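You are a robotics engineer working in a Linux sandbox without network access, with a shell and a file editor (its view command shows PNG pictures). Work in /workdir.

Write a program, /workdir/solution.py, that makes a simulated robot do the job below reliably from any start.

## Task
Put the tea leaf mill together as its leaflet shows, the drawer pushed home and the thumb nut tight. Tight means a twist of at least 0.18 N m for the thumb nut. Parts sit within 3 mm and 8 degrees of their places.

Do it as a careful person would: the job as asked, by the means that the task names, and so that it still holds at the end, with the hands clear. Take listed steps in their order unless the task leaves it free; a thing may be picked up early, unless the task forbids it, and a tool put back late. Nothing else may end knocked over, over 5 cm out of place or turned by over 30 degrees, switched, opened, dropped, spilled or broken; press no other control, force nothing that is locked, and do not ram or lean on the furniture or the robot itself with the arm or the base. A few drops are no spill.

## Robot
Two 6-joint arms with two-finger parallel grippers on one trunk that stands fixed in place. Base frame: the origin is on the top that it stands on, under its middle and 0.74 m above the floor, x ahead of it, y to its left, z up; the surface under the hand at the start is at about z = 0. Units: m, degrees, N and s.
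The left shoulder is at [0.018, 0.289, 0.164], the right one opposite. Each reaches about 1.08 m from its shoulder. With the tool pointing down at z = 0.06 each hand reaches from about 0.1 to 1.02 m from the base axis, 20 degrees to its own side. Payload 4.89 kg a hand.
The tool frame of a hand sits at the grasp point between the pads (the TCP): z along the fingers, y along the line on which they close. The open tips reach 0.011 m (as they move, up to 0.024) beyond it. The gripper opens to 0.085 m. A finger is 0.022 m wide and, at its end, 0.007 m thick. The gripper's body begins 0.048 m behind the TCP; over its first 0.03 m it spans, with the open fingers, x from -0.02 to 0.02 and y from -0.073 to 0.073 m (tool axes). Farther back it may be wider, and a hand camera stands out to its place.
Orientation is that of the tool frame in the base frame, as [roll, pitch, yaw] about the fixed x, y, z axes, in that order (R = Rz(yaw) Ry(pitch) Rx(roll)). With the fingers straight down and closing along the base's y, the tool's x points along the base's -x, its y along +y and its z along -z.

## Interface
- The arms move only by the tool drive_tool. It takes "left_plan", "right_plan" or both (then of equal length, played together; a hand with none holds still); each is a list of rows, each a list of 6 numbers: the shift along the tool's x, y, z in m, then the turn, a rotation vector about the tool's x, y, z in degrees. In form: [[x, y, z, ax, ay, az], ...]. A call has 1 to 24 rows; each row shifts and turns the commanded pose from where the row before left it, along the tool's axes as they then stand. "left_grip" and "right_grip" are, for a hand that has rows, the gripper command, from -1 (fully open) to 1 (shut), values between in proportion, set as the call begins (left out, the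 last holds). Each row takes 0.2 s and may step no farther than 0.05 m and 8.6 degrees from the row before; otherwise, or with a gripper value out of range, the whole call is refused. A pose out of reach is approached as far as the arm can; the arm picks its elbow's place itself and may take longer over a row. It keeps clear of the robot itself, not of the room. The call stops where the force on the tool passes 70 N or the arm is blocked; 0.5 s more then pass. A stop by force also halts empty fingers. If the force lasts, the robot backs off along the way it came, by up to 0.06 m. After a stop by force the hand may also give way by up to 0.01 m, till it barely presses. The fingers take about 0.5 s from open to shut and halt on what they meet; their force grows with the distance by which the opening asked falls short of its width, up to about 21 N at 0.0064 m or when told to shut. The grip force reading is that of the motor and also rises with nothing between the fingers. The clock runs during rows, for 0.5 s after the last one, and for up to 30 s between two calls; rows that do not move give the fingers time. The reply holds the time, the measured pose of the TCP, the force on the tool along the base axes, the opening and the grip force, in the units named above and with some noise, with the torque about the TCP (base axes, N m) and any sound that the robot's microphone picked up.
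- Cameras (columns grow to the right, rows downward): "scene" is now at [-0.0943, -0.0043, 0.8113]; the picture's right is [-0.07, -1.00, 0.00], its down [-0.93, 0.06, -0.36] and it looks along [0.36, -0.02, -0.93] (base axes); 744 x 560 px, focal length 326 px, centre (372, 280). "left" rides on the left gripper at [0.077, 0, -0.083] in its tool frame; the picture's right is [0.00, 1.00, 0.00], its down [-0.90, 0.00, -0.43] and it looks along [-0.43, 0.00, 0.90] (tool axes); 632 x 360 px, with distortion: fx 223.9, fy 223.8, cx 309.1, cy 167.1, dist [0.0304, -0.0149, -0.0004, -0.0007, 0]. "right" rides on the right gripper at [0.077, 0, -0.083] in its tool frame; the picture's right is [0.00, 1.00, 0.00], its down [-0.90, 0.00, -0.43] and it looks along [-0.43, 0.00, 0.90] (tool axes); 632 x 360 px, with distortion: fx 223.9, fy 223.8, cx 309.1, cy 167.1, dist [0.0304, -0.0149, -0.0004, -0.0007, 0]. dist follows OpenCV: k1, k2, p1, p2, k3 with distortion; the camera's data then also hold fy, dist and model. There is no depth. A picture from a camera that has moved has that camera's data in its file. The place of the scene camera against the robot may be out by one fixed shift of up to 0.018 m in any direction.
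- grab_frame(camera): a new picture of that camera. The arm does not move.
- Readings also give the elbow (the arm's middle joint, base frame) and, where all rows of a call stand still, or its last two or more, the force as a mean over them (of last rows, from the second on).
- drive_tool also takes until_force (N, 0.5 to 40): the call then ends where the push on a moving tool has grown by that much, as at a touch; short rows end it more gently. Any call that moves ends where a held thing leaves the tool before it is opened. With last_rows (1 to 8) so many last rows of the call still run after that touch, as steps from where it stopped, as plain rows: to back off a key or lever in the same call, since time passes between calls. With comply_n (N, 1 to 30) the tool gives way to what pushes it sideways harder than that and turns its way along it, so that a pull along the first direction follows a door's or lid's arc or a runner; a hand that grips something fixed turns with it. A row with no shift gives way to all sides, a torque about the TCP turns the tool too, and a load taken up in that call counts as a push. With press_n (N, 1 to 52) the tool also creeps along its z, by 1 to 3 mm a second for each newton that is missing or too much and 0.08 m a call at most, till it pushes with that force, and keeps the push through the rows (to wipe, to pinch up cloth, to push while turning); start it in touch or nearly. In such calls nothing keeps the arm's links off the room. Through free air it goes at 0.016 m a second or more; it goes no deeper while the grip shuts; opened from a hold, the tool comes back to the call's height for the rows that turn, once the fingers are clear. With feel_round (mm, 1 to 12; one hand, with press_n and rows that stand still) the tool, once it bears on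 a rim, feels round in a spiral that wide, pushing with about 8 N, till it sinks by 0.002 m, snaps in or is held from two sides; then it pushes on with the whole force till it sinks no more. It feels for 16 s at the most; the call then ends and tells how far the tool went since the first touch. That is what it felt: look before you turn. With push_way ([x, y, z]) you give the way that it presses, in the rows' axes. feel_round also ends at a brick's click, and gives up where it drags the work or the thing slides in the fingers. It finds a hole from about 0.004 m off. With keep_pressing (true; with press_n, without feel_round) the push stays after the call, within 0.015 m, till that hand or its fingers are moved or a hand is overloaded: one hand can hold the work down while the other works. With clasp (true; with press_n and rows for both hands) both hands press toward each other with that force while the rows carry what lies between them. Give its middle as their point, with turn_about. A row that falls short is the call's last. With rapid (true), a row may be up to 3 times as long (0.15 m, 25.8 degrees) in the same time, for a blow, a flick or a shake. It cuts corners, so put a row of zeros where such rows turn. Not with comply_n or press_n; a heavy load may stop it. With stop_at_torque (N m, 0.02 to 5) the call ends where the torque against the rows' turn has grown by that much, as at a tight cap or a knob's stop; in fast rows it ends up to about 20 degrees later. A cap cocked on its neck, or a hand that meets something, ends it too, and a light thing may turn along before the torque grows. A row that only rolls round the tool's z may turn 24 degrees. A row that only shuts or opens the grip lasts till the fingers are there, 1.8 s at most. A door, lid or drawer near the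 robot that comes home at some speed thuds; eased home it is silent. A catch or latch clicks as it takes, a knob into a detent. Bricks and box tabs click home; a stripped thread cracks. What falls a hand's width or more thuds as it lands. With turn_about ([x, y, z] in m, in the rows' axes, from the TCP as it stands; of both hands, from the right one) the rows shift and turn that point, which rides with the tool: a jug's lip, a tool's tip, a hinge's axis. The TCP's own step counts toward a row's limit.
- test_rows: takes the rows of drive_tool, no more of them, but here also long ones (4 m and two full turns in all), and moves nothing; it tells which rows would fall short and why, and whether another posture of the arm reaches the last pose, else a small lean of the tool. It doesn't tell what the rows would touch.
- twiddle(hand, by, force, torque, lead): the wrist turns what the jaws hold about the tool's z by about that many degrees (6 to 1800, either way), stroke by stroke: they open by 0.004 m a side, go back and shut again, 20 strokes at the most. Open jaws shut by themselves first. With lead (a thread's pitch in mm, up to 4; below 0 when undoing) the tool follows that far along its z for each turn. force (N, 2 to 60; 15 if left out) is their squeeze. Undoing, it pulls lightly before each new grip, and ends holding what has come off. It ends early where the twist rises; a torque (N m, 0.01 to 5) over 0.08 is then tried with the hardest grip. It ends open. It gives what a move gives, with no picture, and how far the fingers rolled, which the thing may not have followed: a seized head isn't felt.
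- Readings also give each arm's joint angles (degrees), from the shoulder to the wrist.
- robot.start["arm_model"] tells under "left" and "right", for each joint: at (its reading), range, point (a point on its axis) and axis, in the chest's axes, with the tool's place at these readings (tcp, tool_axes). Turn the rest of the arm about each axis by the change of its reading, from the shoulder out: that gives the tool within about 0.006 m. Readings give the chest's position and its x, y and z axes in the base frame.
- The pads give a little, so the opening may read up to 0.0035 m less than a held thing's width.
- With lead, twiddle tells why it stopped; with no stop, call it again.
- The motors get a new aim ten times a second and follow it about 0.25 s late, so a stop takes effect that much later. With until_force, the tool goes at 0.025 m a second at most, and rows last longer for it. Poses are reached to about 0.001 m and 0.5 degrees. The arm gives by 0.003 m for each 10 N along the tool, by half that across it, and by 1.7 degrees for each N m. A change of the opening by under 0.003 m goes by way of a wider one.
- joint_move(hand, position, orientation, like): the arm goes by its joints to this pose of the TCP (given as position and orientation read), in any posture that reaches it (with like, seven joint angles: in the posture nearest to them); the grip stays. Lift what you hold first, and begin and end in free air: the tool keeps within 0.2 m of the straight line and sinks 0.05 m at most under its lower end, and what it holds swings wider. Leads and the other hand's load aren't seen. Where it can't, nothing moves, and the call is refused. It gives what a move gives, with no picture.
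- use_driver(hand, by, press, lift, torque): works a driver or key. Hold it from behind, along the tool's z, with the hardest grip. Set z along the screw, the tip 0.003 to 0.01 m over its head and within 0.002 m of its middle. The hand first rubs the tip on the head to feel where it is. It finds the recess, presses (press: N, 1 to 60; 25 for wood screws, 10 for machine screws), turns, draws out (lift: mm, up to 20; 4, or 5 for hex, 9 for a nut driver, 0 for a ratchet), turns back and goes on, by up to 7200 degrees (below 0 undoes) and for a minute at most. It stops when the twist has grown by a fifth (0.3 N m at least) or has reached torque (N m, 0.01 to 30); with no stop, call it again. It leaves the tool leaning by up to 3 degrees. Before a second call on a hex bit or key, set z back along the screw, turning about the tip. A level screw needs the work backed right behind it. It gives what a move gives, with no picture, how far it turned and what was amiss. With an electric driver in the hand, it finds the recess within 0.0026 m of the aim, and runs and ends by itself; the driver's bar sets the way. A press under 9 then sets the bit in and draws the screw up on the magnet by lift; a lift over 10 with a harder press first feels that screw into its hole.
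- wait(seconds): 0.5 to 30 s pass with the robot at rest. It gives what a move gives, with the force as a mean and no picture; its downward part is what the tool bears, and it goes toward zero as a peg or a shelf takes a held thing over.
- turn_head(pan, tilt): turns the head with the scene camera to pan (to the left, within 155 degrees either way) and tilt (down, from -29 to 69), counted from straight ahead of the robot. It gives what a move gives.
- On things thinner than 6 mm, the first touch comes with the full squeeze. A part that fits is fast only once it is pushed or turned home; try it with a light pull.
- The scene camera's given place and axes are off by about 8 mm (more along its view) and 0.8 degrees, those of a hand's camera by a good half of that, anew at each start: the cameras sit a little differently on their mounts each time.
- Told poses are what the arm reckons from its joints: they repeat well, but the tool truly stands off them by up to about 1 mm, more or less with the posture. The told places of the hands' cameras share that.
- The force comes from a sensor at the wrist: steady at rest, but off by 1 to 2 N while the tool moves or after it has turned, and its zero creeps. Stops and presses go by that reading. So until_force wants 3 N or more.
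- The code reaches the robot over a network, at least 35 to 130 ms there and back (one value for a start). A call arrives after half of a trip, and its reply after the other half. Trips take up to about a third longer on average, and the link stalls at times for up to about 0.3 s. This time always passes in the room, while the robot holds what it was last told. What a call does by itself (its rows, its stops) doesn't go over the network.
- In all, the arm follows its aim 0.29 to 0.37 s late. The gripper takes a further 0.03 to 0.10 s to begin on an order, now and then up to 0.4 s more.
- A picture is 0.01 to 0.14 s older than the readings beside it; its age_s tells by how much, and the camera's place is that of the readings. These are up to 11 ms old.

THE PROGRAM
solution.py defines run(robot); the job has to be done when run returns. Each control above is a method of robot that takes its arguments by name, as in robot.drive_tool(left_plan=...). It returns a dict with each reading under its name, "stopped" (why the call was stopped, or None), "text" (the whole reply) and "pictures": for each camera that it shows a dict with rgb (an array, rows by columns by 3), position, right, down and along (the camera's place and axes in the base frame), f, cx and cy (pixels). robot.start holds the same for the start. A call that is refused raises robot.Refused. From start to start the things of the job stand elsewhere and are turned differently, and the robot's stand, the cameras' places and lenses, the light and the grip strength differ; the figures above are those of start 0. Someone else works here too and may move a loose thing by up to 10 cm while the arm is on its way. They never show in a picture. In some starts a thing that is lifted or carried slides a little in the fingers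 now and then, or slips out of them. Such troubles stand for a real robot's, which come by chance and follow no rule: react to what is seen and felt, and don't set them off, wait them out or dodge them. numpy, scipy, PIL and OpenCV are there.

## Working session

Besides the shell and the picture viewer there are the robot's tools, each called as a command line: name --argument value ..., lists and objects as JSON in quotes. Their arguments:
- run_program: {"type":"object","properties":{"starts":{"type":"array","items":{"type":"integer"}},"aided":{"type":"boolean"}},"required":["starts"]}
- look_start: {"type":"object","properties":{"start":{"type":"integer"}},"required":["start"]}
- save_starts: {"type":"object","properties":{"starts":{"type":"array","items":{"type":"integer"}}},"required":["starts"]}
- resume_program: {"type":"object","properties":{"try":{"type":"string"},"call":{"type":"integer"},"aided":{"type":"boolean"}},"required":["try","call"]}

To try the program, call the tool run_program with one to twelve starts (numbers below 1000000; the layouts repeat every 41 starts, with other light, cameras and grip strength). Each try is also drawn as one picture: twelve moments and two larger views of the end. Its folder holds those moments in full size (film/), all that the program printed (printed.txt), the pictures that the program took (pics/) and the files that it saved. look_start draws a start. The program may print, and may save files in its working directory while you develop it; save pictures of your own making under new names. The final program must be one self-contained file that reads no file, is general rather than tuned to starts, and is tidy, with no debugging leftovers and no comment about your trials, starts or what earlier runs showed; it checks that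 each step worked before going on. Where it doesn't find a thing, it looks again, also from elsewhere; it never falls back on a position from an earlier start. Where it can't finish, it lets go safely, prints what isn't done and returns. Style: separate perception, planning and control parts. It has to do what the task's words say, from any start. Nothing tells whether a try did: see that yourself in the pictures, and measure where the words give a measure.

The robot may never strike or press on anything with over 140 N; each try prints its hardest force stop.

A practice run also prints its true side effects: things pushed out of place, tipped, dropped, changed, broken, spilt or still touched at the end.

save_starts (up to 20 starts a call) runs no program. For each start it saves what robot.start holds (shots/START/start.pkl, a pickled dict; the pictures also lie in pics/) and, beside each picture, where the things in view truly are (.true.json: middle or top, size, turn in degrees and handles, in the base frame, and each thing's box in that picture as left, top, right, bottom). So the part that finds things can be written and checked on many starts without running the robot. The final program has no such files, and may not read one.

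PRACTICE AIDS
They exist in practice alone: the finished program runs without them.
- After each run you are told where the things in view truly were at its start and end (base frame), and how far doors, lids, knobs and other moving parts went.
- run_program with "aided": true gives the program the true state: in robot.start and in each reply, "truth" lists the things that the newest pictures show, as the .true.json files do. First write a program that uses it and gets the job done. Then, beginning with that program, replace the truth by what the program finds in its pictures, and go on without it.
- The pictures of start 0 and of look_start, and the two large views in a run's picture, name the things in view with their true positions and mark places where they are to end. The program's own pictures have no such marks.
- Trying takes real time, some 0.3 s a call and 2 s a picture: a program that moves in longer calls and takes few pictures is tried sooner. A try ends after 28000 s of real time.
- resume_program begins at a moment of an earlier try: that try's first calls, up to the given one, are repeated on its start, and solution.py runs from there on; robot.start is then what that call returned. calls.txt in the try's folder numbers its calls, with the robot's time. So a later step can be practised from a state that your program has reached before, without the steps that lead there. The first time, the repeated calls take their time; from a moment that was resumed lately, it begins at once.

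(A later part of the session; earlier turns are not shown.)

```bash
cd /workdir; wc -l src/*.py; ls runs | tail -15; cat src/f_job.py
```

```text
   190 src/a_geometry.py
   322 src/b_parts.py
   586 src/c_perception.py
   665 src/d_planning.py
   278 src/e_control.py
   331 src/f_job.py
  2372 total
041_start69
041_start74
041_start79
042_start42
042_start44
042_start45
042_start46
042_start48
042_start50
042_start51
042_start52
042_start65
042_start67
042_start68
042_start70


# =============================================================================
# The job
# =============================================================================


class Job:
    """Fits the parts one by one. Each step is chosen from what is known at the time, so a setback only costs a step."""

    SETBACKS = 12  # for one part
    GIVE = 1.5  # N: the push from the side that a part gives way to as it goes in
    SNUG = 0.1  # N m: the nut has begun to bear
    TIGHT = 0.25  # N m: what the nut needs, and what the wrist's reading may be out by

    def __init__(self, robot):
        self.link, self.world = Link(robot), World()
        self.hands = Hands(self.link, self.world)
        self.eyes = Eyes(self.link, self.hands, self.world)
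        self.planner = self.hands.planner
        self.plays = itertools.cycle((0.001, 0.003, -0.001))  # how high over the slot's floor each try holds the drawer

    def do(self):
        """Returns the parts that could not be fitted."""
        for number, part in enumerate((*STEPS, DRAWER)):  # at the end, the drawer must still be home
            if not self.persist(lambda: self.fit(part), self.SETBACKS):
                return STEPS[number:] or (part,)
        return ()

    def persist(self, action, tries):
        for self.world.setbacks in range(tries):
            try:
                self.get_clear()
                action()
                return True
            except (Setback, self.link.robot.Refused, ValueError) as setback:  # the last from too little in a picture
                print("Setback:", setback)
        return False

    def get_clear(self):
        """Lifts the hands out of the work, and forgets what they no longer hold."""
        for side, arm in self.hands.arms.items():
            load = self.world.loads.get(side)
            if load and not arm.holds(load.hold):
                self.release(arm, load)
                self.world.lose(load.part, arm.frame.p)
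            self.hands.withdraw(side)

    def let_go(self):
        """Sets down whatever is still held."""
        for side, load in list(self.world.loads.items()):
            self.park(side, load)

    def fit(self, part):
        for _ in range(15):
            if part in self.world.fitted and MILL in self.world.places:
                return self.check(part)
            self.next_step(part)
        raise Setback(f"the {part.name} gets no nearer to its seat")

    def next_step(self, part):
        world, eyes, planner = self.world, self.eyes, self.planner
        if LEAFLET not in world.places:
            eyes.survey()
        elif MILL not in world.places:
            eyes.seek(MILL)
        elif not eyes.mounts[SIDES[0]]:
            eyes.find_front(eyes.calibrate(SIDES[0]))
        elif not world.front_known:
            eyes.find_front()
        elif world.loads:
            (side, load), = world.loads.items()
            expect(self.hands.arms[side].holds(load.hold), f"the {load.part.name} has slipped out of the fingers")
            choice = load.for_fitting and not load.spoilt and planner.fitting(side, load)
            if choice:
                (self.slide_in if part is DRAWER else self.put_on)(choice, load)
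            else:
                self.park(side, load)
        elif not world.form(part):
            if world.lost_at_mill(part) and np.isfinite(eyes.seating(part)):
                world.fitted += (part,)
            else:
                eyes.seek(part)
        elif part in world.tumbled:
            eyes.inspect(world.form(part))
        elif HOPPER not in world.fitted and not all(map(planner.at_seat, self.to_fit)):
            choice = planner.mill_move(self.to_fit)
            if choice:
                self.turn_mill(choice)
            else:
                self.fetch(expect(planner.clearing(MILL), "there is no room round the mill"))
        else:
            self.fetch(self.grasp_for(world.form(part)))

    @property
    def to_fit(self):
        return [part for part in STEPS if part not in self.world.fitted]

    def grasp_for(self, form):
        """The grasp that gets the work on with a loose part; where there is none, the part is to be looked for anew."""
        grasp = self.planner.direct(form) or self.planner.relay(form) or self.planner.clearing(form)
        if not grasp:
            self.world.forget(form.part)
        return expect(grasp, f"the {form.name} cannot be reached where it seems to be")

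    def fetch(self, grasp):
        if self.eyes.mounts[grasp.choice.side]:
            self.take(grasp.choice, grasp.load)
        else:
            self.eyes.calibrate(grasp.choice.side)

    def take(self, choice, load):
        """Takes a part up from the table."""
        world, part, hold, side = self.world, load.part, load.hold, choice.side
        form = world.form(part)
        planned = world.places[form]
        arm = self.hands.reach(choice)
        arm.open(gape(hold))
        try:
            for backs in ((0.07, 0.05), (0.0,)):
                self.eyes.see(side, form)
                place = world.places[form]
                grip = carried(choice.way[-1], planned, Frame(place.p, planned.R) if form.round else place)
                self.hands.check_way(side, [backed_off(grip, back) for back in (*backs, 0)], [part])
                met = arm.feel(*(backed_off(grip, back) for back in backs))
                expect(not met, f"the fingers met something over the {part.name}")
            arm.shut()
            if not arm.grips(hold):
                arm.open(gape(hold))
                world.tumbled.add(part)
                raise Setback(f"the fingers missed the {part.name}")
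        except Setback:
            if form is not part or world.setbacks > 1:  # it may not lie as it seemed to
                world.tumbled.add(part)
            arm.feel(backed_off(arm.state, max(0.08 - arm.state[2], 0)), force=12)
            raise
        load.taken = Frame((arm.frame.inverse() * tool_frame(grip)).p * (1, 0, 1)) * load.taken
        world.loads[side] = load
        world.forget(part)
        self.eyes.look(side)
        arm.move(backed_off(grip, 0.07), choice.way[0], step=0.02)

    def release(self, arm, load):
        arm.open(slack_grip(load.hold))
        del self.world.loads[arm.side]

    def park(self, side, load):
        """Sets a held part down on the table."""
        world, name = self.world, load.part.name
        choice = expect(self.planner.parking(side, load), f"there is no room for the {name}")
        arm = self.hands.reach(choice)
        spot = tool_frame(choice.way[-1]) * load.in_tool
        self.eyes.look(side)
        down = placing_state(load, spot, choice.way[-1][3])
        self.hands.check_way(side, [down], [])
        arm.feel(shifted(down, -UP * 0.001), force=4)
        expect(arm.holds(load.hold) and arm.state[2] < down[2] + 0.02, f"the {name} did not get to the table")
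        if isinstance(load.hold, Pinch) or arm.state[2] > down[2] + 0.008:
            world.tumbled.add(load.part)
        self.release(arm, load)
        world.put(load.form.settled, Frame.upright(*spot.p[:2], 0, spot.yaw))
        arm.move(choice.way[0])
        self.eyes.look(side)

    def turn_mill(self, choice):
        """Takes the mill by its square shank and works it round on the table."""
        world, hold = self.world, MILL.holds[0]
        arm = self.hands.reach(choice)
        arm.open(gape(hold))
        planned = world.places[MILL]
        self.eyes.see(choice.side, MILL)
        mill = world.places[MILL]
        _, grip, *_, goal, _ = choice.way
        grip = carried(grip, planned, mill)
        expect(not arm.feel(grip), "the fingers met something over the mill")
        start = arm.frame
        try:
            arm.shut()
            expect(arm.grips(hold), "the fingers missed the spindle")
            world.front_known = bool(world.fitted)
            arm.move(*stirring(grip, goal), step=0.012)
        finally:
            moved = arm.frame * start.inverse() * mill
            world.put(MILL, Frame.upright(*moved.p[:2], 0, moved.yaw))
            arm.open(gape(hold))
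        arm.move(raised(arm.state, PERCH))
        self.eyes.look(choice.side)

    def line_up(self, arm, load, goal):
        """Looks and moves in turn, till the hand is at the goal, which follows from the mill and the load as seen."""
        for count in range(5):
            self.eyes.see(arm.side, MILL, may_hide=True)
            expect(not load.askew, f"the {load.part.name} sits askew in the fingers")
            state = goal()
            miss = np.abs(state - arm.state)
            if count and miss[:3].max() < 0.002 and miss[3:].max() < 1.5:
                return
            self.hands.check_way(arm.side, [state], [MILL, *self.world.fitted])
            if arm.feel(raised(state, arm.state[2]), state):
                self.world.forget(MILL)  # it may have been moved while the load hid it
                raise Setback(f"the {load.part.name} met something on its way to the mill")
        raise Setback(f"the {load.part.name} does not come into line with the mill")

    def put_on(self, choice, load):
        """Lowers a held part over the spindle to its seat."""
        world, part = self.world, load.part
        arm = self.hands.reach(choice)
        load.misses += 1

        def state(height):
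            return shifted(placing_state(load, world.seat(part), choice.way[0][3]), UP * (height - part.seat[2]))

        def left():
            """How far it has still to go."""
            return arm.state[2] - state(part.seat[2] + part.release)[2]

        self.line_up(arm, load, lambda: state(SPINDLE_TIP + 0.008))
        push = 5 if part is NUT else 12
        arm.feel(state(SPINDLE_TIP + 0.004), state(part.seat[2] + part.release - 0.0015), force=push, comply_n=self.GIVE)
        for _ in range(2):
            if arm.holds(load.hold) and left() > 0.002:
                self.eyes.look(arm.side)
            if arm.holds(load.hold) and left() > 0.002:
                arm.feel_round()
            if arm.holds(load.hold) and left() > 0.002:
                arm.feel(shifted(arm.state, -UP * (left() + 0.0015)), force=push, comply_n=self.GIVE)
        expect(arm.holds(load.hold), f"the {part.name} has slipped out of the fingers")
        expect(left() < part.leeway, f"the {part.name} does not go down")
        world.fitted += (part,)
        try:
            if part is NUT:
                self.tighten(arm, load.hold, choice.way[0][3])
        finally:
            self.release(arm, load)
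        arm.move(raised(arm.state, choice.way[0][2]), step=0.02)

    def tighten(self, arm, hold, yaw):
        """Screws the held nut down in long strokes, each from this yaw, and twists it tight once it bears."""
        again = shifted(holding_state(hold, self.world.seat(NUT), yaw, 0), UP * 0.001)
        for _ in range(25):
            if arm.roll(yaw - 2 * STROKE, THREAD_LEAD, stop_at_torque=self.SNUG):
                reply = self.link.call("twiddle", hand=arm.side, by=90, force=15, torque=self.TIGHT, lead=1000 * THREAD_LEAD)
                self.world.nut_tight = "torque asked" in (reply["stopped"] or "")
                if self.world.nut_tight:
                    return
            arm.open(slack_grip(hold))
            arm.roll(yaw)
            arm.move(again)
            arm.shut()
            expect(arm.grips(hold), "the thumb nut has come off")
        raise Setback("the thumb nut does not get tight")

    def slide_in(self, choice, load):
        """Slides the held drawer into its slot as far as the fingers allow, and pushes it home."""
        world, play = self.world, next(self.plays)
        arm = self.hands.reach(choice)
        load.misses += 1

        def states():
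            return drawer_states(load, world.places[MILL], choice.way[0][3], play)

        self.line_up(arm, load, lambda: states()[0])
        mill, (out, inside) = world.places[MILL], states()
        first_depth, last_depth = mill.local([out[:3], inside[:3]])[:, 1]
        way = [at_depth(out, mill, first_depth + 0.005), at_depth(out, mill, first_depth + 0.024)]
        try:
            for depth in (first_depth + 0.024, last_depth):
                arm.feel(*way, force=10, comply_n=self.GIVE)
                self.eyes.see(arm.side, MILL, may_hide=True)
                mill = world.places[MILL]
                expect(arm.holds(load.hold) and mill.local(arm.state[:3])[1] > depth - 0.004, "the drawer does not go in")
                way = [at_depth(arm.state, mill, last_depth)]
        except Setback:
            arm.feel(at_depth(arm.state, world.last_seen[MILL], first_depth - 0.004), force=10)
            raise
        self.release(arm, load)
        world.fitted += (DRAWER,)
        self.push_home(arm, *choice.way[0][3:])

    def push_home(self, arm, yaw, tilt):
        mill = self.world.places[MILL]
        behind, home = pushing_states(mill, yaw + wrap(4 * (mill.yaw - yaw)) / 4, tilt)
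        expect(not arm.feel(behind), "the fingers met something before the drawer")
        arm.shut()
        arm.feel(shifted(home, mill.R[:, 1] * 0.002), force=3)
        clear = shifted(arm.state, -mill.R[:, 1] * 0.015)
        arm.move(clear, step=0.01)
        arm.move(raised(clear, PERCH))
        arm.open()

    def check(self, part):
        """Looks whether a fitted part is in its seat, and sets about mending it if not."""
        world, out = self.world, self.eyes.seating(part)
        if out < part.leeway and (part is not NUT or world.nut_tight):
            return
        if np.isinf(out):
            world.lose(part, world.seat(part).p)
        elif part is DRAWER:
            choice = expect(self.planner.pushing(), "the drawer's knob cannot be reached")
            self.push_home(self.hands.reach(choice), *choice.way[0][3:])
        else:
            self.take_again(expect(self.planner.at_seat(part), f"the {part.name} cannot be reached"), out)
        raise Setback(f"the {part.name} was not home")

    def take_again(self, grasp, out):
        """Takes hold of a part that stands so far out of its seat: the nut to tighten it, another to put it on anew."""
        world, load, yaw = self.world, grasp.load, grasp.choice.way[0][3]
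        part, arm = load.part, self.hands.reach(grasp.choice)
        arm.open(gape(load.hold))
        self.eyes.see(arm.side, MILL, may_hide=True)
        grip = shifted(placing_state(load, world.seat(part), yaw), UP * (out if part is NUT else max(out, part.release)))
        expect(not arm.feel(grip), f"the fingers met something over the {part.name}")
        arm.shut()
        try:
            expect(arm.grips(load.hold), f"the fingers missed the {part.name}")
            if part is NUT:
                self.tighten(arm, load.hold, yaw)
            else:
                world.unfit(part)
                world.loads[arm.side] = load
        finally:
            if arm.side not in world.loads:
                arm.open(gape(load.hold))


def run(robot):
    job = Job(robot)
    undone = job.do()
    if undone:
        job.persist(job.let_go, 3)
        print("Not done:", ", ".join(part.name for part in undone))
```

```bash
cd /workdir; cat src/b_parts.py
```

```text
# =============================================================================
# The things of the job (lengths of shapes in mm, all others in m)
# =============================================================================


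@dataclass(frozen=True)
class Hold:
    """A way to take an upright part between the pads."""

    point: tuple  # in the part's frame: what the pads meet on, and the lowest that they may reach
    width: float
    tilts: tuple  # of the tool, the best first
    yaws: tuple = ()  # of the tool against the part; none where any will do


@dataclass(frozen=True)
class Pinch:
    """A way to take a part that has fallen over: along one of its axes, which must lie level."""

    axis: int
    point: tuple  # in the part's frame: between the middles of the pads
    width: float


@dataclass(frozen=True, eq=False)
class Thing:
    """Its frame lies in its foot, with z up as it stands in the finished mill."""

    name: str
    shape: Shape
    round: bool = False
    likeness: int = 1  # how many times in a turn it looks much the same
    seat: tuple = ()  # its place in the mill's frame
    preset: float = 0.0  # how far round it is put on, for the nut to drag it back
    release: float = 0.0  # how far over its seat the fingers let go of it
    leeway: float = 0.004  # how far out of its seat it may seem to stand when it is home
    holds: tuple = ()  # to fit it
    spare_holds: tuple = ()  # only to fetch it from an awkward place
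    falls: tuple = ()  # how else it may come to lie: turned about which of its axes, and how far
    pinches: tuple = ()
    inner: Frame = Frame()  # the part's own frame in this one

    @property
    def part(self):
        return self

    @property
    def settled(self):
        return self

    @property
    def forms(self):
        """As it stands, and as it may lie."""
        return [self, *(tipped(self, *fall) for fall in self.falls)]

    @property
    def height(self):
        return float(self.shape.bounds[1][Z])

    @property
    def middle(self):
        return np.mean(self.shape.bounds, axis=0)

    @cached_property
    def radius(self):
        return float(np.linalg.norm((self.shape.vertices - self.middle)[:, :2], axis=1).max())


@dataclass(frozen=True, eq=False)
class Fallen(Thing):
    """A part that is turned about one of its axes. Its frame lies on the table under it."""

    upright: Thing = None
    axis: int = X
    angle: float = 0.0

    @property
    def part(self):
        return self.upright

    @property
    def settled(self):
        """The form in which it comes to rest if it is let go like this."""
        angles = [0, *(angle for axis, angle in self.part.falls if axis == self.axis)]
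        return tipped(self.part, self.axis, min(angles, key=lambda angle: abs(angle - self.angle)))


@cache
def tipped(part, axis, angle):
    if angle == 0:
        return part
    turn = Frame.twist(np.r_[0, 0, 0, np.radians(angle) * AXES[axis]]) * Frame(-UP * part.middle)
    inner = Frame(-UP * turn(part.shape.vertices).min(axis=0)) * turn
    still_round = part.round and angle % 180 == 0
    return Fallen(part.name, part.shape.at(inner), still_round, likeness=1 if still_round or part is CRANK else 2,
                  upright=part, axis=axis, angle=angle, inner=inner)


FACING_FRONT = Rotation.from_euler("x", 90, degrees=True).as_matrix()
ANY_TILT = (0, -32, -50)

# The drawer's slot opens toward the mill's -y; the crank is to point along its +x.
MILL = Thing(
    "leaf mill base",
    block("iron", -65.4, 65.4, -65.4, 65.4, 0, 11.2)
    + block("walnut", -52.7, -29.3, -52.7, 52.7, 11.2, 50.4)
    + block("walnut", 29.3, 52.7, -52.7, 52.7, 11.2, 50.4)
    + block("walnut", -29.3, 29.3, 31, 52.6, 11.2, 50.4)
    + block("walnut", -55.3, 55.3, -55.3, 55.3, 50.4, 75)
    + lathe("brass", [(32.7, 75), (32.7, 80.9), (25.8, 80.9), (25.8, 75)], sides=48)
    + lathe("steel", [(5, 75), (5, 147.5)], hollow=False, sides=16)
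    + block("steel", -3.5, 3.5, -3.5, 3.5, 147.5, 158)
    + lathe("steel", [(2.3, 158), (2.3, 170)], hollow=False, sides=16),
    likeness=4, holds=(Hold((0, 0, 0.1485), 0.007, (0,), (0, 90, 180, 270)),))
SPINDLE_TIP, THREAD_LEAD = 0.170, 0.00125
KNOB_HOME = -0.0705  # along the mill's y: the end of the drawer's knob

DRAWER = Thing(
    "powder drawer",
    sweep([rectangle(-27.9, 27.9, -40.3, 34.5, 0), rectangle(-27.9, 27.9, -40.3, 34.5, 34),
           rectangle(-24.7, 24.7, -36.8, 31.8, 34), rectangle(-24.7, 24.7, -36.8, 31.8, 3.1)], "beech", False)
    + (sweep([rectangle(-25.9, 25.9, -14.9, 14.9, -40.5), rectangle(-27.9, 27.9, -17, 17, -34.5)], "beech", False)
       + lathe("brass", [(3.7, 40.3), (3.7, 48.1), (7.8, 48.5), (7.8, 58.7), (5.9, 60.8)], False, 16)
       ).at(Frame((0, 0, 0.017), FACING_FRONT)),
    likeness=2, seat=(0, -0.010, 0.014), leeway=0.0025,
    holds=(Hold((0, -0.025, 0.008), 0.056, (-32, -42), (-90,)),),
    spare_holds=(*(Hold((0, y, 0.008), 0.056, ANY_TILT, (-90, 90)) for y in (-0.02, 0, 0.02)),
                 Hold((0, 0.036, 0.02), 0.009, ANY_TILT, (0, 180)),
                 *(Hold((x, 0, 0.014), 0.004, (0, -32), (-90, 90)) for x in (-0.026, 0.026))),
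    falls=((X, -90), (X, -180), (Y, 90), (Y, -90)),
    pinches=(Pinch(X, (0, 0, 0.017), 0.056), Pinch(Y, (0, 0.036, 0.03), 0.008), Pinch(Z, (0, 0, 0.017), 0.034)))
CONE = Thing(
    "burr cone",
    lathe("ceramic", [(16, 0), (16.1, 9.3), (10.1, 26), (5.2, 26), (5.2, 0)]),
    round=True, seat=(0, 0, 0.075), release=0.0075,
    holds=(Hold((0, 0, 0.002), 0.032, (-32, -42)),),
    spare_holds=(Hold((0, 0, 0.002), 0.032, ANY_TILT),),
    falls=((X, 90), (X, 110), (X, 180)),
    pinches=(Pinch(X, (0, 0, 0.009), 0.032), Pinch(Z, (0, 0, 0.013), 0.026)))
RING = Thing(
    "burr ring",
    lathe("iron", [(23.7, 0), (23.7, 20), (19.7, 20), (19.7, 0)]),
    round=True, seat=(0, 0, 0.075),
    holds=(Hold((0, 0, 0.008), 0.048, (-32, -42)),),
    spare_holds=(Hold((0, 0, 0.004), 0.048, ANY_TILT),),
    falls=((X, 90),),
    pinches=(Pinch(X, (0, 0, 0.01), 0.048), Pinch(Z, (0, 0, 0.01), 0.02)))
HOPPER = Thing(
    "copper hopper",
    lathe("copper", [(27.6, 0), (27, 19), (28.4, 44), (29.2, 50), (27, 50), (25.4, 19), (24.8, 0)]),
    round=True, seat=(0, 0, 0.081),
    holds=(Hold((0, 0, 0.028), 0.058, (0,)), Hold((0, 0, 0.025), 0.058, (-32,))),
    spare_holds=(Hold((0, 0, 0.025), 0.058, ANY_TILT),),
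    falls=((X, 90), (X, 180)),
    pinches=(Pinch(X, (0, 0, 0.028), 0.058), Pinch(Z, (0, 0, 0.025), 0.05)))
LID = Thing(
    "hopper lid",
    lathe("iron", [(23.5, 0), (23.5, 6), (29, 6), (29, 10), (11.4, 11.8), (11.4, 22.8), (5.2, 22.8), (5.2, 0)]),
    round=True, seat=(0, 0, 0.125),
    holds=(Hold((0, 0, 0.014), 0.023, (0, -32)),),
    spare_holds=(Hold((0, 0, 0.014), 0.023, ANY_TILT),),
    falls=((X, 90), (X, 144), (X, 180)),
    pinches=(Pinch(X, (0, 0, 0.008), 0.058), Pinch(Z, (0, 0, 0.011), 0.023)))
CRANK = Thing(
    "mill crank",
    sweep([square(9.6, 0), square(9.6, 10.8), square(4.3, 10.8), square(4.3, 0)], "steel", True)
    + block("steel", 9.6, 76, -5.5, 5.5, 1, 4.2)
    + lathe("walnut", [(7.8, 6), (10.6, 15.7), (10.6, 30), (8, 35)], False, 16).at(Frame((0.072, 0, 0))),
    seat=(0, 0, 0.147), preset=4.5, leeway=0.006,
    holds=(Hold((0, 0, 0.002), 0.020, (0,), (0, 180)), Hold((0, 0, 0.002), 0.020, (-25,), (180,))),
    spare_holds=(Hold((0, 0, 0.002), 0.020, ANY_TILT, (180,)), Hold((0.072, 0, 0.014), 0.021, ANY_TILT)),
    falls=((X, 90), (X, -90), (Y, -162)),
    pinches=(Pinch(X, (0.072, 0, 0.024), 0.021), Pinch(Y, (0, 0, 0.005), 0.02), Pinch(Z, (0, 0, 0.005), 0.011)))
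NUT = Thing(
    "thumb nut",
    lathe("brass", [(8, 0), (8, 3.5), (14, 3.5), (14, 13.4), (13.1, 15), (3.2, 15), (3.2, 0)]),
    round=True, seat=(0, 0, 0.158), release=0.007,
    holds=(Hold((0, 0, 0.005), 0.028, (0,)),),
    spare_holds=(Hold((0, 0, 0.003), 0.028, ANY_TILT),),
    falls=((X, 90), (X, 180)),
    pinches=(Pinch(X, (0, 0, 0.009), 0.028), Pinch(Z, (0, 0, 0.0075), 0.015)))

STEPS = (DRAWER, CONE, RING, HOPPER, LID, CRANK, NUT)  # in the leaflet's order

# The leaflet leans back from its foot line: x points behind it, y along the line.
LEAFLET_HALF_WIDTH, LEAFLET_TOP, LEAFLET_LEAN, LEAFLET_DEPTH = 0.21, 0.265, 0.134, 0.193
LEAFLET_FACE, LEAFLET_BACK = (sweep([rectangle(x, x + 1, -210, 210, 0), rectangle(134, 135, -210, 210, 265)], "paper", False)
                              for x in (0, 192))
LEAFLET = Thing("leaflet", LEAFLET_FACE + LEAFLET_BACK)

FULL_OPENING = 0.085


def tip_reach(opening):
    """How far the finger tips reach beyond the TCP."""
    return float(np.interp(opening, [0.0, 0.018, 0.030, 0.042, 0.055, 0.068, 0.085],
                           [0.0240, 0.0242, 0.0235, 0.0222, 0.0200, 0.0166, 0.0109]))


@cache
def mill_shape(fitted):
    return sum((part.shape.at(Frame(part.seat)) for part in fitted), MILL.shape)


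@dataclass
class Load:
    """A part in a hand. Its frames are given in the tool frame."""

    form: Thing  # the part, as it is to be set down
    hold: Hold | Pinch
    taken: Frame  # how it sat in the hand when the fingers shut
    for_fitting: bool = True  # else it is to be set down again
    looked: Frame = None  # how it then seemed to sit, to the camera
    slip: Frame = Frame()  # how it has moved since
    askew: bool = False  # it has moved too far for the camera to follow
    misses: int = 0  # how often it has failed to go in

    @property
    def part(self):
        return self.form.part

    @property
    def spoilt(self):
        """Whether it had better be set down and taken anew."""
        change = self.pads.inverse() * self.slip * self.pads
        return self.askew or self.misses > 1 or change.p[2] < -0.008 or change.lean > 12

    @property
    def in_tool(self):
        return self.slip * self.taken

    @property
    def pads(self):
        """Where the pads bear on it, with y from pad to pad and z along the part's own."""
        up = unit(self.in_tool.R[:, 2] * (1, 0, 1))
        return Frame((0, 0, tip_reach(self.hold.width) - 0.008), np.column_stack([np.cross((0, 1, 0), up), (0, 1, 0), up]))


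class Setback(Exception):
    """A step did not go as planned."""


def expect(condition, otherwise):
    if not condition:
        raise Setback(otherwise)
    return condition


class Places(dict):
    """By thing: where it stands or lies by itself."""

    def __missing__(self, thing):
        raise Setback(f"the {thing.name} is not where it was")


@dataclass
class World:
    """What is known of the room. Places are frames in the robot's base frame."""

    wall: float = 0.52  # y of the wall along the table's left edge; at the least, just beyond the left arm's foot
    table: np.ndarray = None  # its least and its greatest x and y
    places: Places = field(default_factory=Places)
    last_seen: dict = field(default_factory=dict)  # by part: the same, also when it has gone from there
    tumbled: set = field(default_factory=set)  # the parts that may lie any way up
    loads: dict = field(default_factory=dict)  # side: what that hand holds
    fitted: tuple = ()
    nut_tight: bool = False
    front_known: bool = False  # till then, the mill's place may be out by quarter turns
    trails: dict = field(default_factory=lambda: defaultdict(list))  # by linkage: the states that its ways went by
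    setbacks: int = 0  # with the part in hand

    @property
    def caution(self):
        """How much wider a berth the arms give each other and the mast: by turns, so that no way is just tried again."""
        return (0.0, 0.008, 0.0, 0.016)[self.setbacks % 4]

    @property
    def sidestep(self):
        """How far round from its usual bearings a camera looks for a part: by turns, likewise."""
        return (0, 25, -25)[self.setbacks % 3]

    @property
    def floor(self):
        """The height above which a hand is clear of all that may be moved, or is not found yet."""
        return 0.19 if LEAFLET in self.places else 0.3

    def loose(self, thing):
        return thing not in self.fitted and all(load.part is not thing for load in self.loads.values())

    def form(self, part):
        """The part as it stands or lies; None where its place is not known."""
        return first(thing for thing in self.places if thing.part is part)

    def forget(self, part):
        self.places.pop(self.form(part), None)

    def put(self, thing, place):
        self.forget(thing.part)
        self.places[thing] = self.last_seen[thing.part] = place

    def unfit(self, part):
        self.fitted = tuple(other for other in self.fitted if other is not part)

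    def lose(self, part, point):
        """Notes that a part has fallen from about this point."""
        self.unfit(part)
        self.tumbled.add(part)
        self.last_seen[part] = Frame(point * (1, 1, 0))

    def lost_at_mill(self, part):
        return part in self.tumbled and part in self.last_seen and np.linalg.norm(self.last_seen[part].p - self.places[MILL].p) < 0.13

    def shape(self, thing):
        return mill_shape(self.fitted) if thing is MILL else thing.shape

    def seat(self, part):
        return self.places[MILL] * Frame.upright(*part.seat, part.preset)

    def everything(self):
        return {**self.places, **{part: self.seat(part) for part in self.fitted if MILL in self.places}}
```

```bash
cd /workdir; cat src/d_planning.py | head -340
```

```text
# =============================================================================
# Planning
#
# A hand's state is [x, y, z, yaw, tilt]: the TCP, and the tool turned from
# straight down. The camera is on the side opposite to the yaw, and a positive
# tilt lowers it. The yaw is not wrapped, so it tells how the wrist is wound.
# =============================================================================


SIDES = ("right", "left")  # the right hand first: the wall hems the left one in
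OTHER = {"left": "right", "right": "left"}


def tool_axes(states):
    """The tool's axes, as columns, for an array of states."""
    ahead, side = heading(states[..., 3]), heading(states[..., 3] + 90)
    tilt = np.radians(states[..., 4:5])
    return np.stack([-ahead * np.cos(tilt) - UP * np.sin(tilt), side,
                     ahead * np.sin(tilt) - UP * np.cos(tilt)], axis=-1)


def tool_frame(state):
    return Frame(state[:3], tool_axes(np.asarray(state, float)))


def shifted(state, shift):
    return np.asarray(state, float) + np.r_[shift, 0.0, 0.0]


def between(a, b, step=0.012, turn=4.0):
    """States on the straight way from a to b, both included."""
    count = max(np.linalg.norm(b[:3] - a[:3]) / step, np.linalg.norm(b[3:] - a[3:]) / turn)
    return np.linspace(a, b, int(np.ceil(count)) + 1)


def leaflet_distance(points):
    x, y, z = np.moveaxis(points, -1, 0)
    front = unit(np.array([-LEAFLET_TOP, LEAFLET_LEAN]))
    back = unit(np.array([LEAFLET_TOP, LEAFLET_DEPTH - LEAFLET_LEAN]))
    profile = np.max([front[0] * x + front[1] * z, back[0] * (x - LEAFLET_DEPTH) + back[1] * z,
                      z - LEAFLET_TOP], axis=0)
    beside = np.abs(y) - LEAFLET_HALF_WIDTH
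    return np.hypot(np.maximum(profile, 0), np.maximum(beside, 0)) + np.minimum(np.maximum(profile, beside), 0)


def thing_distance(thing, points):
    """From points in a thing's frame to a simple hull of it."""
    if thing is LEAFLET:
        return leaflet_distance(points) - 0.007
    if thing is MILL:
        return np.min([box_distance(points, (-0.066, -0.066, 0), (0.066, 0.066, 0.012)),
                       box_distance(points, (-0.055, -0.055, 0), (0.055, 0.055, 0.078)),
                       segment_distance(points, UP * 0.08, UP * (SPINDLE_TIP - 0.004)) - 0.005], axis=0)
    if thing.round:
        rim = np.hypot(points[..., 0], points[..., 1])
        return box_distance(np.stack([rim, points[..., 2]], axis=-1), (-1, 0), (thing.radius, thing.height))
    return box_distance(points, *thing.shape.bounds)


def hand_balls(opening):
    """Balls [x, y, z, radius] that cover the fingers, the gripper and its camera, in the tool frame."""
    tip, half = tip_reach(opening), opening / 2
    balls = [(0, 0, z, 0.041) for z in (-0.105, -0.14, -0.175, -0.21)]
    balls += [(-0.038, 0, -0.1, 0.022), (0.055, 0, -0.105, 0.02), (0.084, 0, -0.097, 0.028)]
    for s in (-1, 1):
        balls += [(x, s * (half + 0.0035), tip - z, 0.005) for x in (-0.007, 0.007) for z in (0.005, 0.014)]
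        balls += [(0, s * (half + 0.006), tip - 0.028, 0.013), (0, s * (half + 0.008), tip - 0.048, 0.018),
                  (0, s * (0.04 + 0.18 * opening), -0.062, 0.02), (0, s * 0.02, -0.07, 0.022)]
    return np.array(balls)


def load_balls(load):
    """Balls that cover a held part, in the tool frame."""
    form, in_tool = load.form, load.in_tool
    low, high = form.shape.bounds
    if form.round:
        radius = min(form.radius, form.height / 2)
        ring = heading(np.arange(0, 360, 45)) * (form.radius - radius) + form.middle
        return np.c_[in_tool(ring), np.full(len(ring), radius * 1.15)]
    radius = (high - low).min() / 2
    grid = itertools.product(*(np.linspace(a + radius, b - radius, int(np.ceil((b - a) / radius / 1.5 - 0.3)))
                               for a, b in zip(low, high)))
    centres = in_tool(list(grid))
    return np.c_[centres, np.full(len(centres), radius * 1.15)]


class Linkage:
    """One arm's links, in the elbow-up posture that it starts in."""

    def __init__(self, model, chest):
        self.base, shoulder, _, elbow, wrist, knuckle, _ = np.array(model["point"]) + chest
        tcp, pointing = np.array(model["tcp"]) + chest, np.array(model["tool_axes"])[2]
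        inward = unit(shoulder - self.base)
        self.side = np.sign(self.base[1])
        self.upper_offset, self.fore_offset, self.tool_offset = (np.array([shoulder, elbow, knuckle]) - self.base) @ inward
        self.upper = np.linalg.norm(np.cross(elbow - shoulder, inward))
        self.fore = np.linalg.norm(wrist - elbow)
        self.tool = (tcp - knuckle) @ pointing
        self.link = np.linalg.norm(tcp - self.tool * pointing - knuckle)
        self.limits = np.delete(model["range"], 2, axis=0)

    def solve(self, states):
        """The joints' slack (degrees; below 0 out of reach) and the links, as (end, end, radius) by name."""
        axes = tool_axes(states)
        pointing = axes[..., 2]
        corner = states[:, :3] - self.tool * pointing
        out = corner - self.base
        span = np.maximum(np.hypot(out[:, 0], out[:, 1]), 1e-6)
        swing = azimuth(out) + self.side * np.degrees(np.arcsin(np.minimum(self.tool_offset / span, 1)))
        ahead, inward = heading(swing), heading(swing - 90 * self.side)
        link = unit(np.cross(inward, pointing)) * self.side
        knuckle = corner - self.link * link
        reach, rise = np.sum((knuckle - self.base) * ahead, axis=1), knuckle[:, 2] - self.base[2]
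        far = np.hypot(reach, rise)
        bend = np.arccos(np.clip((far**2 - self.upper**2 - self.fore**2) / (2 * self.upper * self.fore), -1, 1))
        lean = np.arctan2(reach, rise) - np.arctan2(self.fore * np.sin(bend), self.upper + self.fore * np.cos(bend))
        nod = lean + bend + np.arctan2(link[:, 2], np.sum(link * ahead, axis=1))
        splay = np.degrees(np.arccos(np.clip(np.sum(inward * pointing, axis=1), -1, 1)))
        roll = np.degrees(np.arctan2(np.sum(link * axes[..., 1], axis=1), np.sum(link * -axes[..., 0], axis=1)))
        roll = states[:, 3] - swing + wrap(-roll - states[:, 3] + swing)
        joints = np.c_[-self.side * swing, np.degrees(np.c_[lean, bend, nod]), splay, self.side * roll]
        slack = np.minimum(joints - self.limits[:, 0], self.limits[:, 1] - joints).min(axis=1)
        slack = np.min([slack, np.degrees(bend) - 8, 58 - np.abs(splay - 90),
                        (span - self.tool_offset - 0.025) * 1000], axis=0)
        shoulder = self.base + self.upper_offset * inward
        elbow = shoulder + self.upper * (ahead * np.sin(lean)[:, None] + UP * np.cos(lean)[:, None])
        step = (self.upper_offset - self.fore_offset) * inward
        wrist = knuckle - (self.tool_offset - self.fore_offset) * inward
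        base = np.broadcast_to(self.base, shoulder.shape)
        links = {"base": (base * (1, 1, 0), base + 0.02 * UP, 0.063),
                 "shoulder": (base + 0.038 * inward, shoulder + 0.02 * inward, 0.06),
                 "upper arm": (shoulder, elbow, 0.051),
                 "bulge": (elbow + 0.17 * (shoulder - elbow), elbow + 0.15 * (shoulder - elbow), 0.075),
                 "elbow": (elbow + 0.01 * inward, elbow - step + 0.012 * inward, 0.057),
                 "forearm": (elbow - step, wrist, 0.04),
                 "wrist": (wrist - 0.02 * inward, knuckle, 0.041),
                 "knuckle": (knuckle - 0.01 * link, corner + 0.01 * link, 0.041),
                 "hand": (corner - 0.02 * pointing, corner + 0.13 * pointing, 0.041)}
        return slack, links

    def swing(self, state):
        """The azimuth of the arm's plane, which is the yaw with the wrist at its middle."""
        out = state[:3] - self.tool * tool_axes(state)[:, 2] - self.base
        lead = np.degrees(np.arcsin(min(self.tool_offset / max(np.hypot(*out[:2]), 1e-6), 1)))
        return azimuth(out) + self.side * lead

    def unwound(self, state):
        """The same pose, with the yaw at which the wrist is within half a turn of its middle."""
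        state = np.array(state, float)
        swing = self.swing(state)
        state[3] = swing + wrap(state[3] - swing)
        return state


MAST = [(np.array(a), np.array(b), radius) for a, b, radius in (
    ((0.0, 0, 0.0), (0.0, 0, 0.035), 0.056),
    ((0.035, 0, 0.08), (-0.1, 0, 0.085), 0.037),
    ((-0.01, 0, 0.1), (-0.13, 0, 0.8), 0.018),
    ((-0.11, -0.05, 0.84), (-0.11, 0.05, 0.84), 0.08))]


def arm_capsules(linkage, state):
    """An arm with its hand, as (end, end, radius)."""
    hand = tool_frame(state)
    return [(a[0], b[0], radius) for a, b, radius in linkage.solve(state[None])[1].values()] + [
        (*hand([(0, -0.04, -0.05), (0, 0.04, -0.05)]), 0.04),
        (*hand([(0, -0.04, -0.01), (0, 0.04, -0.01)]), 0.025),
        (*hand([(0, 0, -0.1), (0.084, 0, -0.097)]), 0.03)]


class Space:
    """The room for one hand's moves, with the other arm standing still.

    Gaps are what is left beyond the margins, so any gap of 0 or more will do.
    """

    HAND_MARGIN, LINK_MARGIN = 0.035, 0.04  # from the arms, as the robot itself keeps them
    ROOM_MARGIN = 0.012
    CRUISE_MARGIN, CLOSE_MARGIN = 0.02, 0.003

    def __init__(self, world, linkage, opening, load=None, other_arm=()):
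        self.world, self.linkage, self.other_arm = world, linkage, other_arm
        self.balls = hand_balls(opening)
        self.bare = len(self.balls)
        if load is not None:
            self.balls = np.vstack([self.balls, load_balls(load)])

    def gaps(self, states, close=False, touching=()):
        """The least gap at each state; close work may go low, and among the things it is touching."""
        return self.all_gaps(states, close, touching).min(axis=1)

    def all_gaps(self, states, close=False, touching=()):
        """A row for each state, a column for each obstacle."""
        states = np.atleast_2d(states)
        slack, links = self.linkage.solve(states)
        hand = states[:, None, :3] + np.einsum("nij,bj->nbi", tool_axes(states), self.balls[:, :3])
        points, radii = [hand], [self.balls[:, 3]]
        for name, count in (("hand", 2), ("knuckle", 4), ("wrist", 4), ("forearm", 10),
                            ("elbow", 4), ("bulge", 1), ("upper arm", 10), ("shoulder", 4)):
            a, b, radius = links[name]
            points.append(np.linspace(a, b, count, axis=1))
            radii.append(np.full(count, radius))
        points, radii = np.concatenate(points, axis=1), np.concatenate(radii)
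        held, outer = len(self.balls), len(self.balls) + 6
        apart = np.full(len(radii), self.LINK_MARGIN)
        apart[:held], apart[self.bare:held] = self.HAND_MARGIN, self.CLOSE_MARGIN
        apart += self.world.caution

        def least(distances, margins):
            return (distances - (radii + margins)[:distances.shape[1]]).min(axis=1)

        gaps = [(slack - 3) / 300, least(self.world.wall - points[..., 1], self.ROOM_MARGIN)]
        gaps.append(least(capsule_distances(points, MAST).min(axis=2), self.ROOM_MARGIN + self.world.caution))
        if self.other_arm:
            gaps.append(least(capsule_distances(points, self.other_arm).min(axis=2), apart))
        for name, count in (("base", outer), ("shoulder", outer), ("upper arm", outer), ("bulge", held),
                            ("forearm", self.bare)):
            a, b, radius = links[name]
            gaps.append(least(segment_distance(points[:, :count], a[:, None], b[:, None]) - radius, apart))
        gaps.append(least(hand[:, :7, 2], 0.008) if close else least(hand[..., 2], self.world.floor))
        gaps.append((points[..., 2] - radii)[:, held + 2:].min(axis=1) - HOPPER.height - self.ROOM_MARGIN)
        for thing, place in self.world.everything().items():
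            if thing.part not in touching:
                reach = points if thing in (MILL, LEAFLET) else hand
                gaps.append(least(thing_distance(thing, place.local(reach)),
                                  self.CLOSE_MARGIN if close else self.CRUISE_MARGIN))
        return np.transpose(gaps)

    def way_out(self, start):
        """The corners of a way up out of the work, as far as there is room, and then off whatever it is too near to."""
        rise = between(start, raised(start, PERCH))
        gaps = self.gaps(rise, close=True, touching=(MILL, *STEPS))
        top = rise[np.minimum.accumulate(gaps) >= min(gaps[0], 0) - 0.001][-1]
        steps = 0.025 * unit(np.array(list(itertools.product((0, -1, 1), repeat=3))))
        aside = np.array([shifted(top, step) for step in steps])
        scores = np.minimum(self.gaps(aside, close=True), 0.005)
        scores[0] += 0.007
        return [top, aside[scores.argmax()]]

    def route(self, start, goal):
        """The corners of a clear way from start to goal, or None. Only by its ends is it as near to things as they are."""
        ends = np.array([start, goal])
        end_gaps = self.all_gaps(ends)

        def free(states):
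            away = np.linalg.norm((states[:, None] - ends)[..., :2], axis=2)
            bars = (end_gaps + 0.25 * np.maximum(away - 0.06, 0)[..., None]).min(axis=1)
            return (self.all_gaps(states) >= np.minimum(bars, 0) - 0.001).all(axis=1)

        def clear(a, b):
            return free(between(a, b)).all()

        if self.gaps(goal, close=True, touching=(MILL, *STEPS))[0] < -0.004:
            return None
        if clear(start, goal):
            return [goal]
        stops = np.vstack([ends, *(some[free(some)][:50] for some in self._stops(start, goal))])
        apart = stops[:, None] - stops
        costs = (np.linalg.norm(apart[..., :3], axis=2) + np.linalg.norm(apart[..., 3:], axis=2) / 400) ** 1.5 + 0.03
        passed = set()
        for _ in range(150):
            before = dijkstra(costs, indices=1, return_predecessors=True)[1]
            path = [0]
            while before[path[-1]] >= 0:
                path.append(before[path[-1]])
            for leg in set(zip(path, path[1:])) - passed:
                if clear(*stops[list(leg)]):
                    passed.add(leg)
                else:
                    costs[leg] = costs[leg[::-1]] = np.inf
            if passed.issuperset(zip(path, path[1:])):
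                return self._shorten(stops[path], clear) if len(path) > 1 else None
        return None

    def _stops(self, start, goal):
        """Some lots of states that a way might go by."""
        random = np.random.default_rng(self.world.setbacks)
        yield np.array([start, *self.world.trails[self.linkage][-12:]])
        yield np.array([np.r_[end[:2], max(end[2], z), end[3], tilt]
                        for end in (start, goal) for z in (0, 0.25, 0.32) for tilt in (end[4], 0)])
        for end in (start, goal):
            yield end + random.normal(0, (0.07, 0.07, 0.05, 25, 12), (150, 5))
        low, high = sorted((start[3], goal[3]))
        for reach in (0.3, 0.6):
            yield random.uniform((0.15, -reach, 0.22, low - 25, 0), (0.2 + reach, reach, 0.2 + reach / 2, high + 25, 0), (150, 5))

    @staticmethod
    def _shorten(way, clear):
        corners, at = [], 0
        while at < len(way) - 1:
            at = next((k for k in range(len(way) - 1, at + 1, -1) if clear(way[at], way[k])), at + 1)
            corners.append(way[at])
        return corners


CAMERA_IN_TOOL = np.array([0.077, 0.0, -0.083])
CLEAR_SIGHT = 19.0  # the angle from the tool's z at which the camera looks past the fingers, with room all round
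ALL_YAWS = np.arange(0, 360, 15.0)
STROKE = 150.0  # how far to either side of its middle the wrist turns the nut
PERCH = 0.225  # the height of the TCP from which it looks before it goes down
STIR = 0.008  # the radius of the circles in which the mill is slid as it is turned


def viewing_state(target, yaw, slant, distance):
    """The camera looks at the target in the yaw's direction, slanting from straight down; backward if below 0."""
    camera = target - distance * tool_frame([0, 0, 0, yaw, slant]).R[:, 2]
    tilt = slant - CLEAR_SIGHT
    return np.r_[camera - tool_frame([0, 0, 0, yaw, tilt])(CAMERA_IN_TOOL), yaw, tilt]


def holding_state(hold, place, yaw, tilt):
    """The state that puts the pads on the hold. Tilted pads meet it near their lowest corner."""
    across, _, pointing = tool_frame([0, 0, 0, yaw, tilt]).R.T
    tip = place(hold.point) - 0.0066 * np.clip(tilt / 30, -1, 1) * across * (1, 1, 0) + 0.011 * abs(across[2]) * UP
    return np.r_[tip - tip_reach(hold.width) * pointing, yaw, tilt]


def pinching(form, place, pinch, turn, yaw, tilt):
    """The state that pinches a fallen part, and the load, which is to be set down turned toward upright by so much."""
    after = tipped(form.part, form.axis, form.angle - np.sign(form.angle) * turn)
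    own = place * form.inner
    goal = own * after.inner.inverse()
    across, _, pointing = tool_frame([0, 0, 0, yaw, tilt]).R.T
    tip = own(pinch.point) + 0.008 * pointing
    for table, gap in ((place, 0.002), (goal, -0.001)):
        up = table.R[:, 2]
        tip += up * max(gap + 0.011 * abs(across @ up) - table.local(tip)[2], 0)
    state = np.r_[tip - tip_reach(pinch.width) * pointing, yaw, tilt]
    return state, Load(after, pinch, tool_frame(state).inverse() * goal, for_fitting=False)


def placing_state(load, goal, yaw=None):
    """The state that stands a held part at the goal. A round part gets the yaw, another the winding nearest to it."""
    up = load.in_tool.R[:, 2]
    tilt = np.degrees(np.arctan2(-up[0], -up[2]))
    if not load.form.round:
        needed = goal.yaw - (tool_frame([0, 0, 0, 0, tilt]) * load.in_tool).yaw
        yaw = needed if yaw is None else yaw + wrap(needed - yaw)
```

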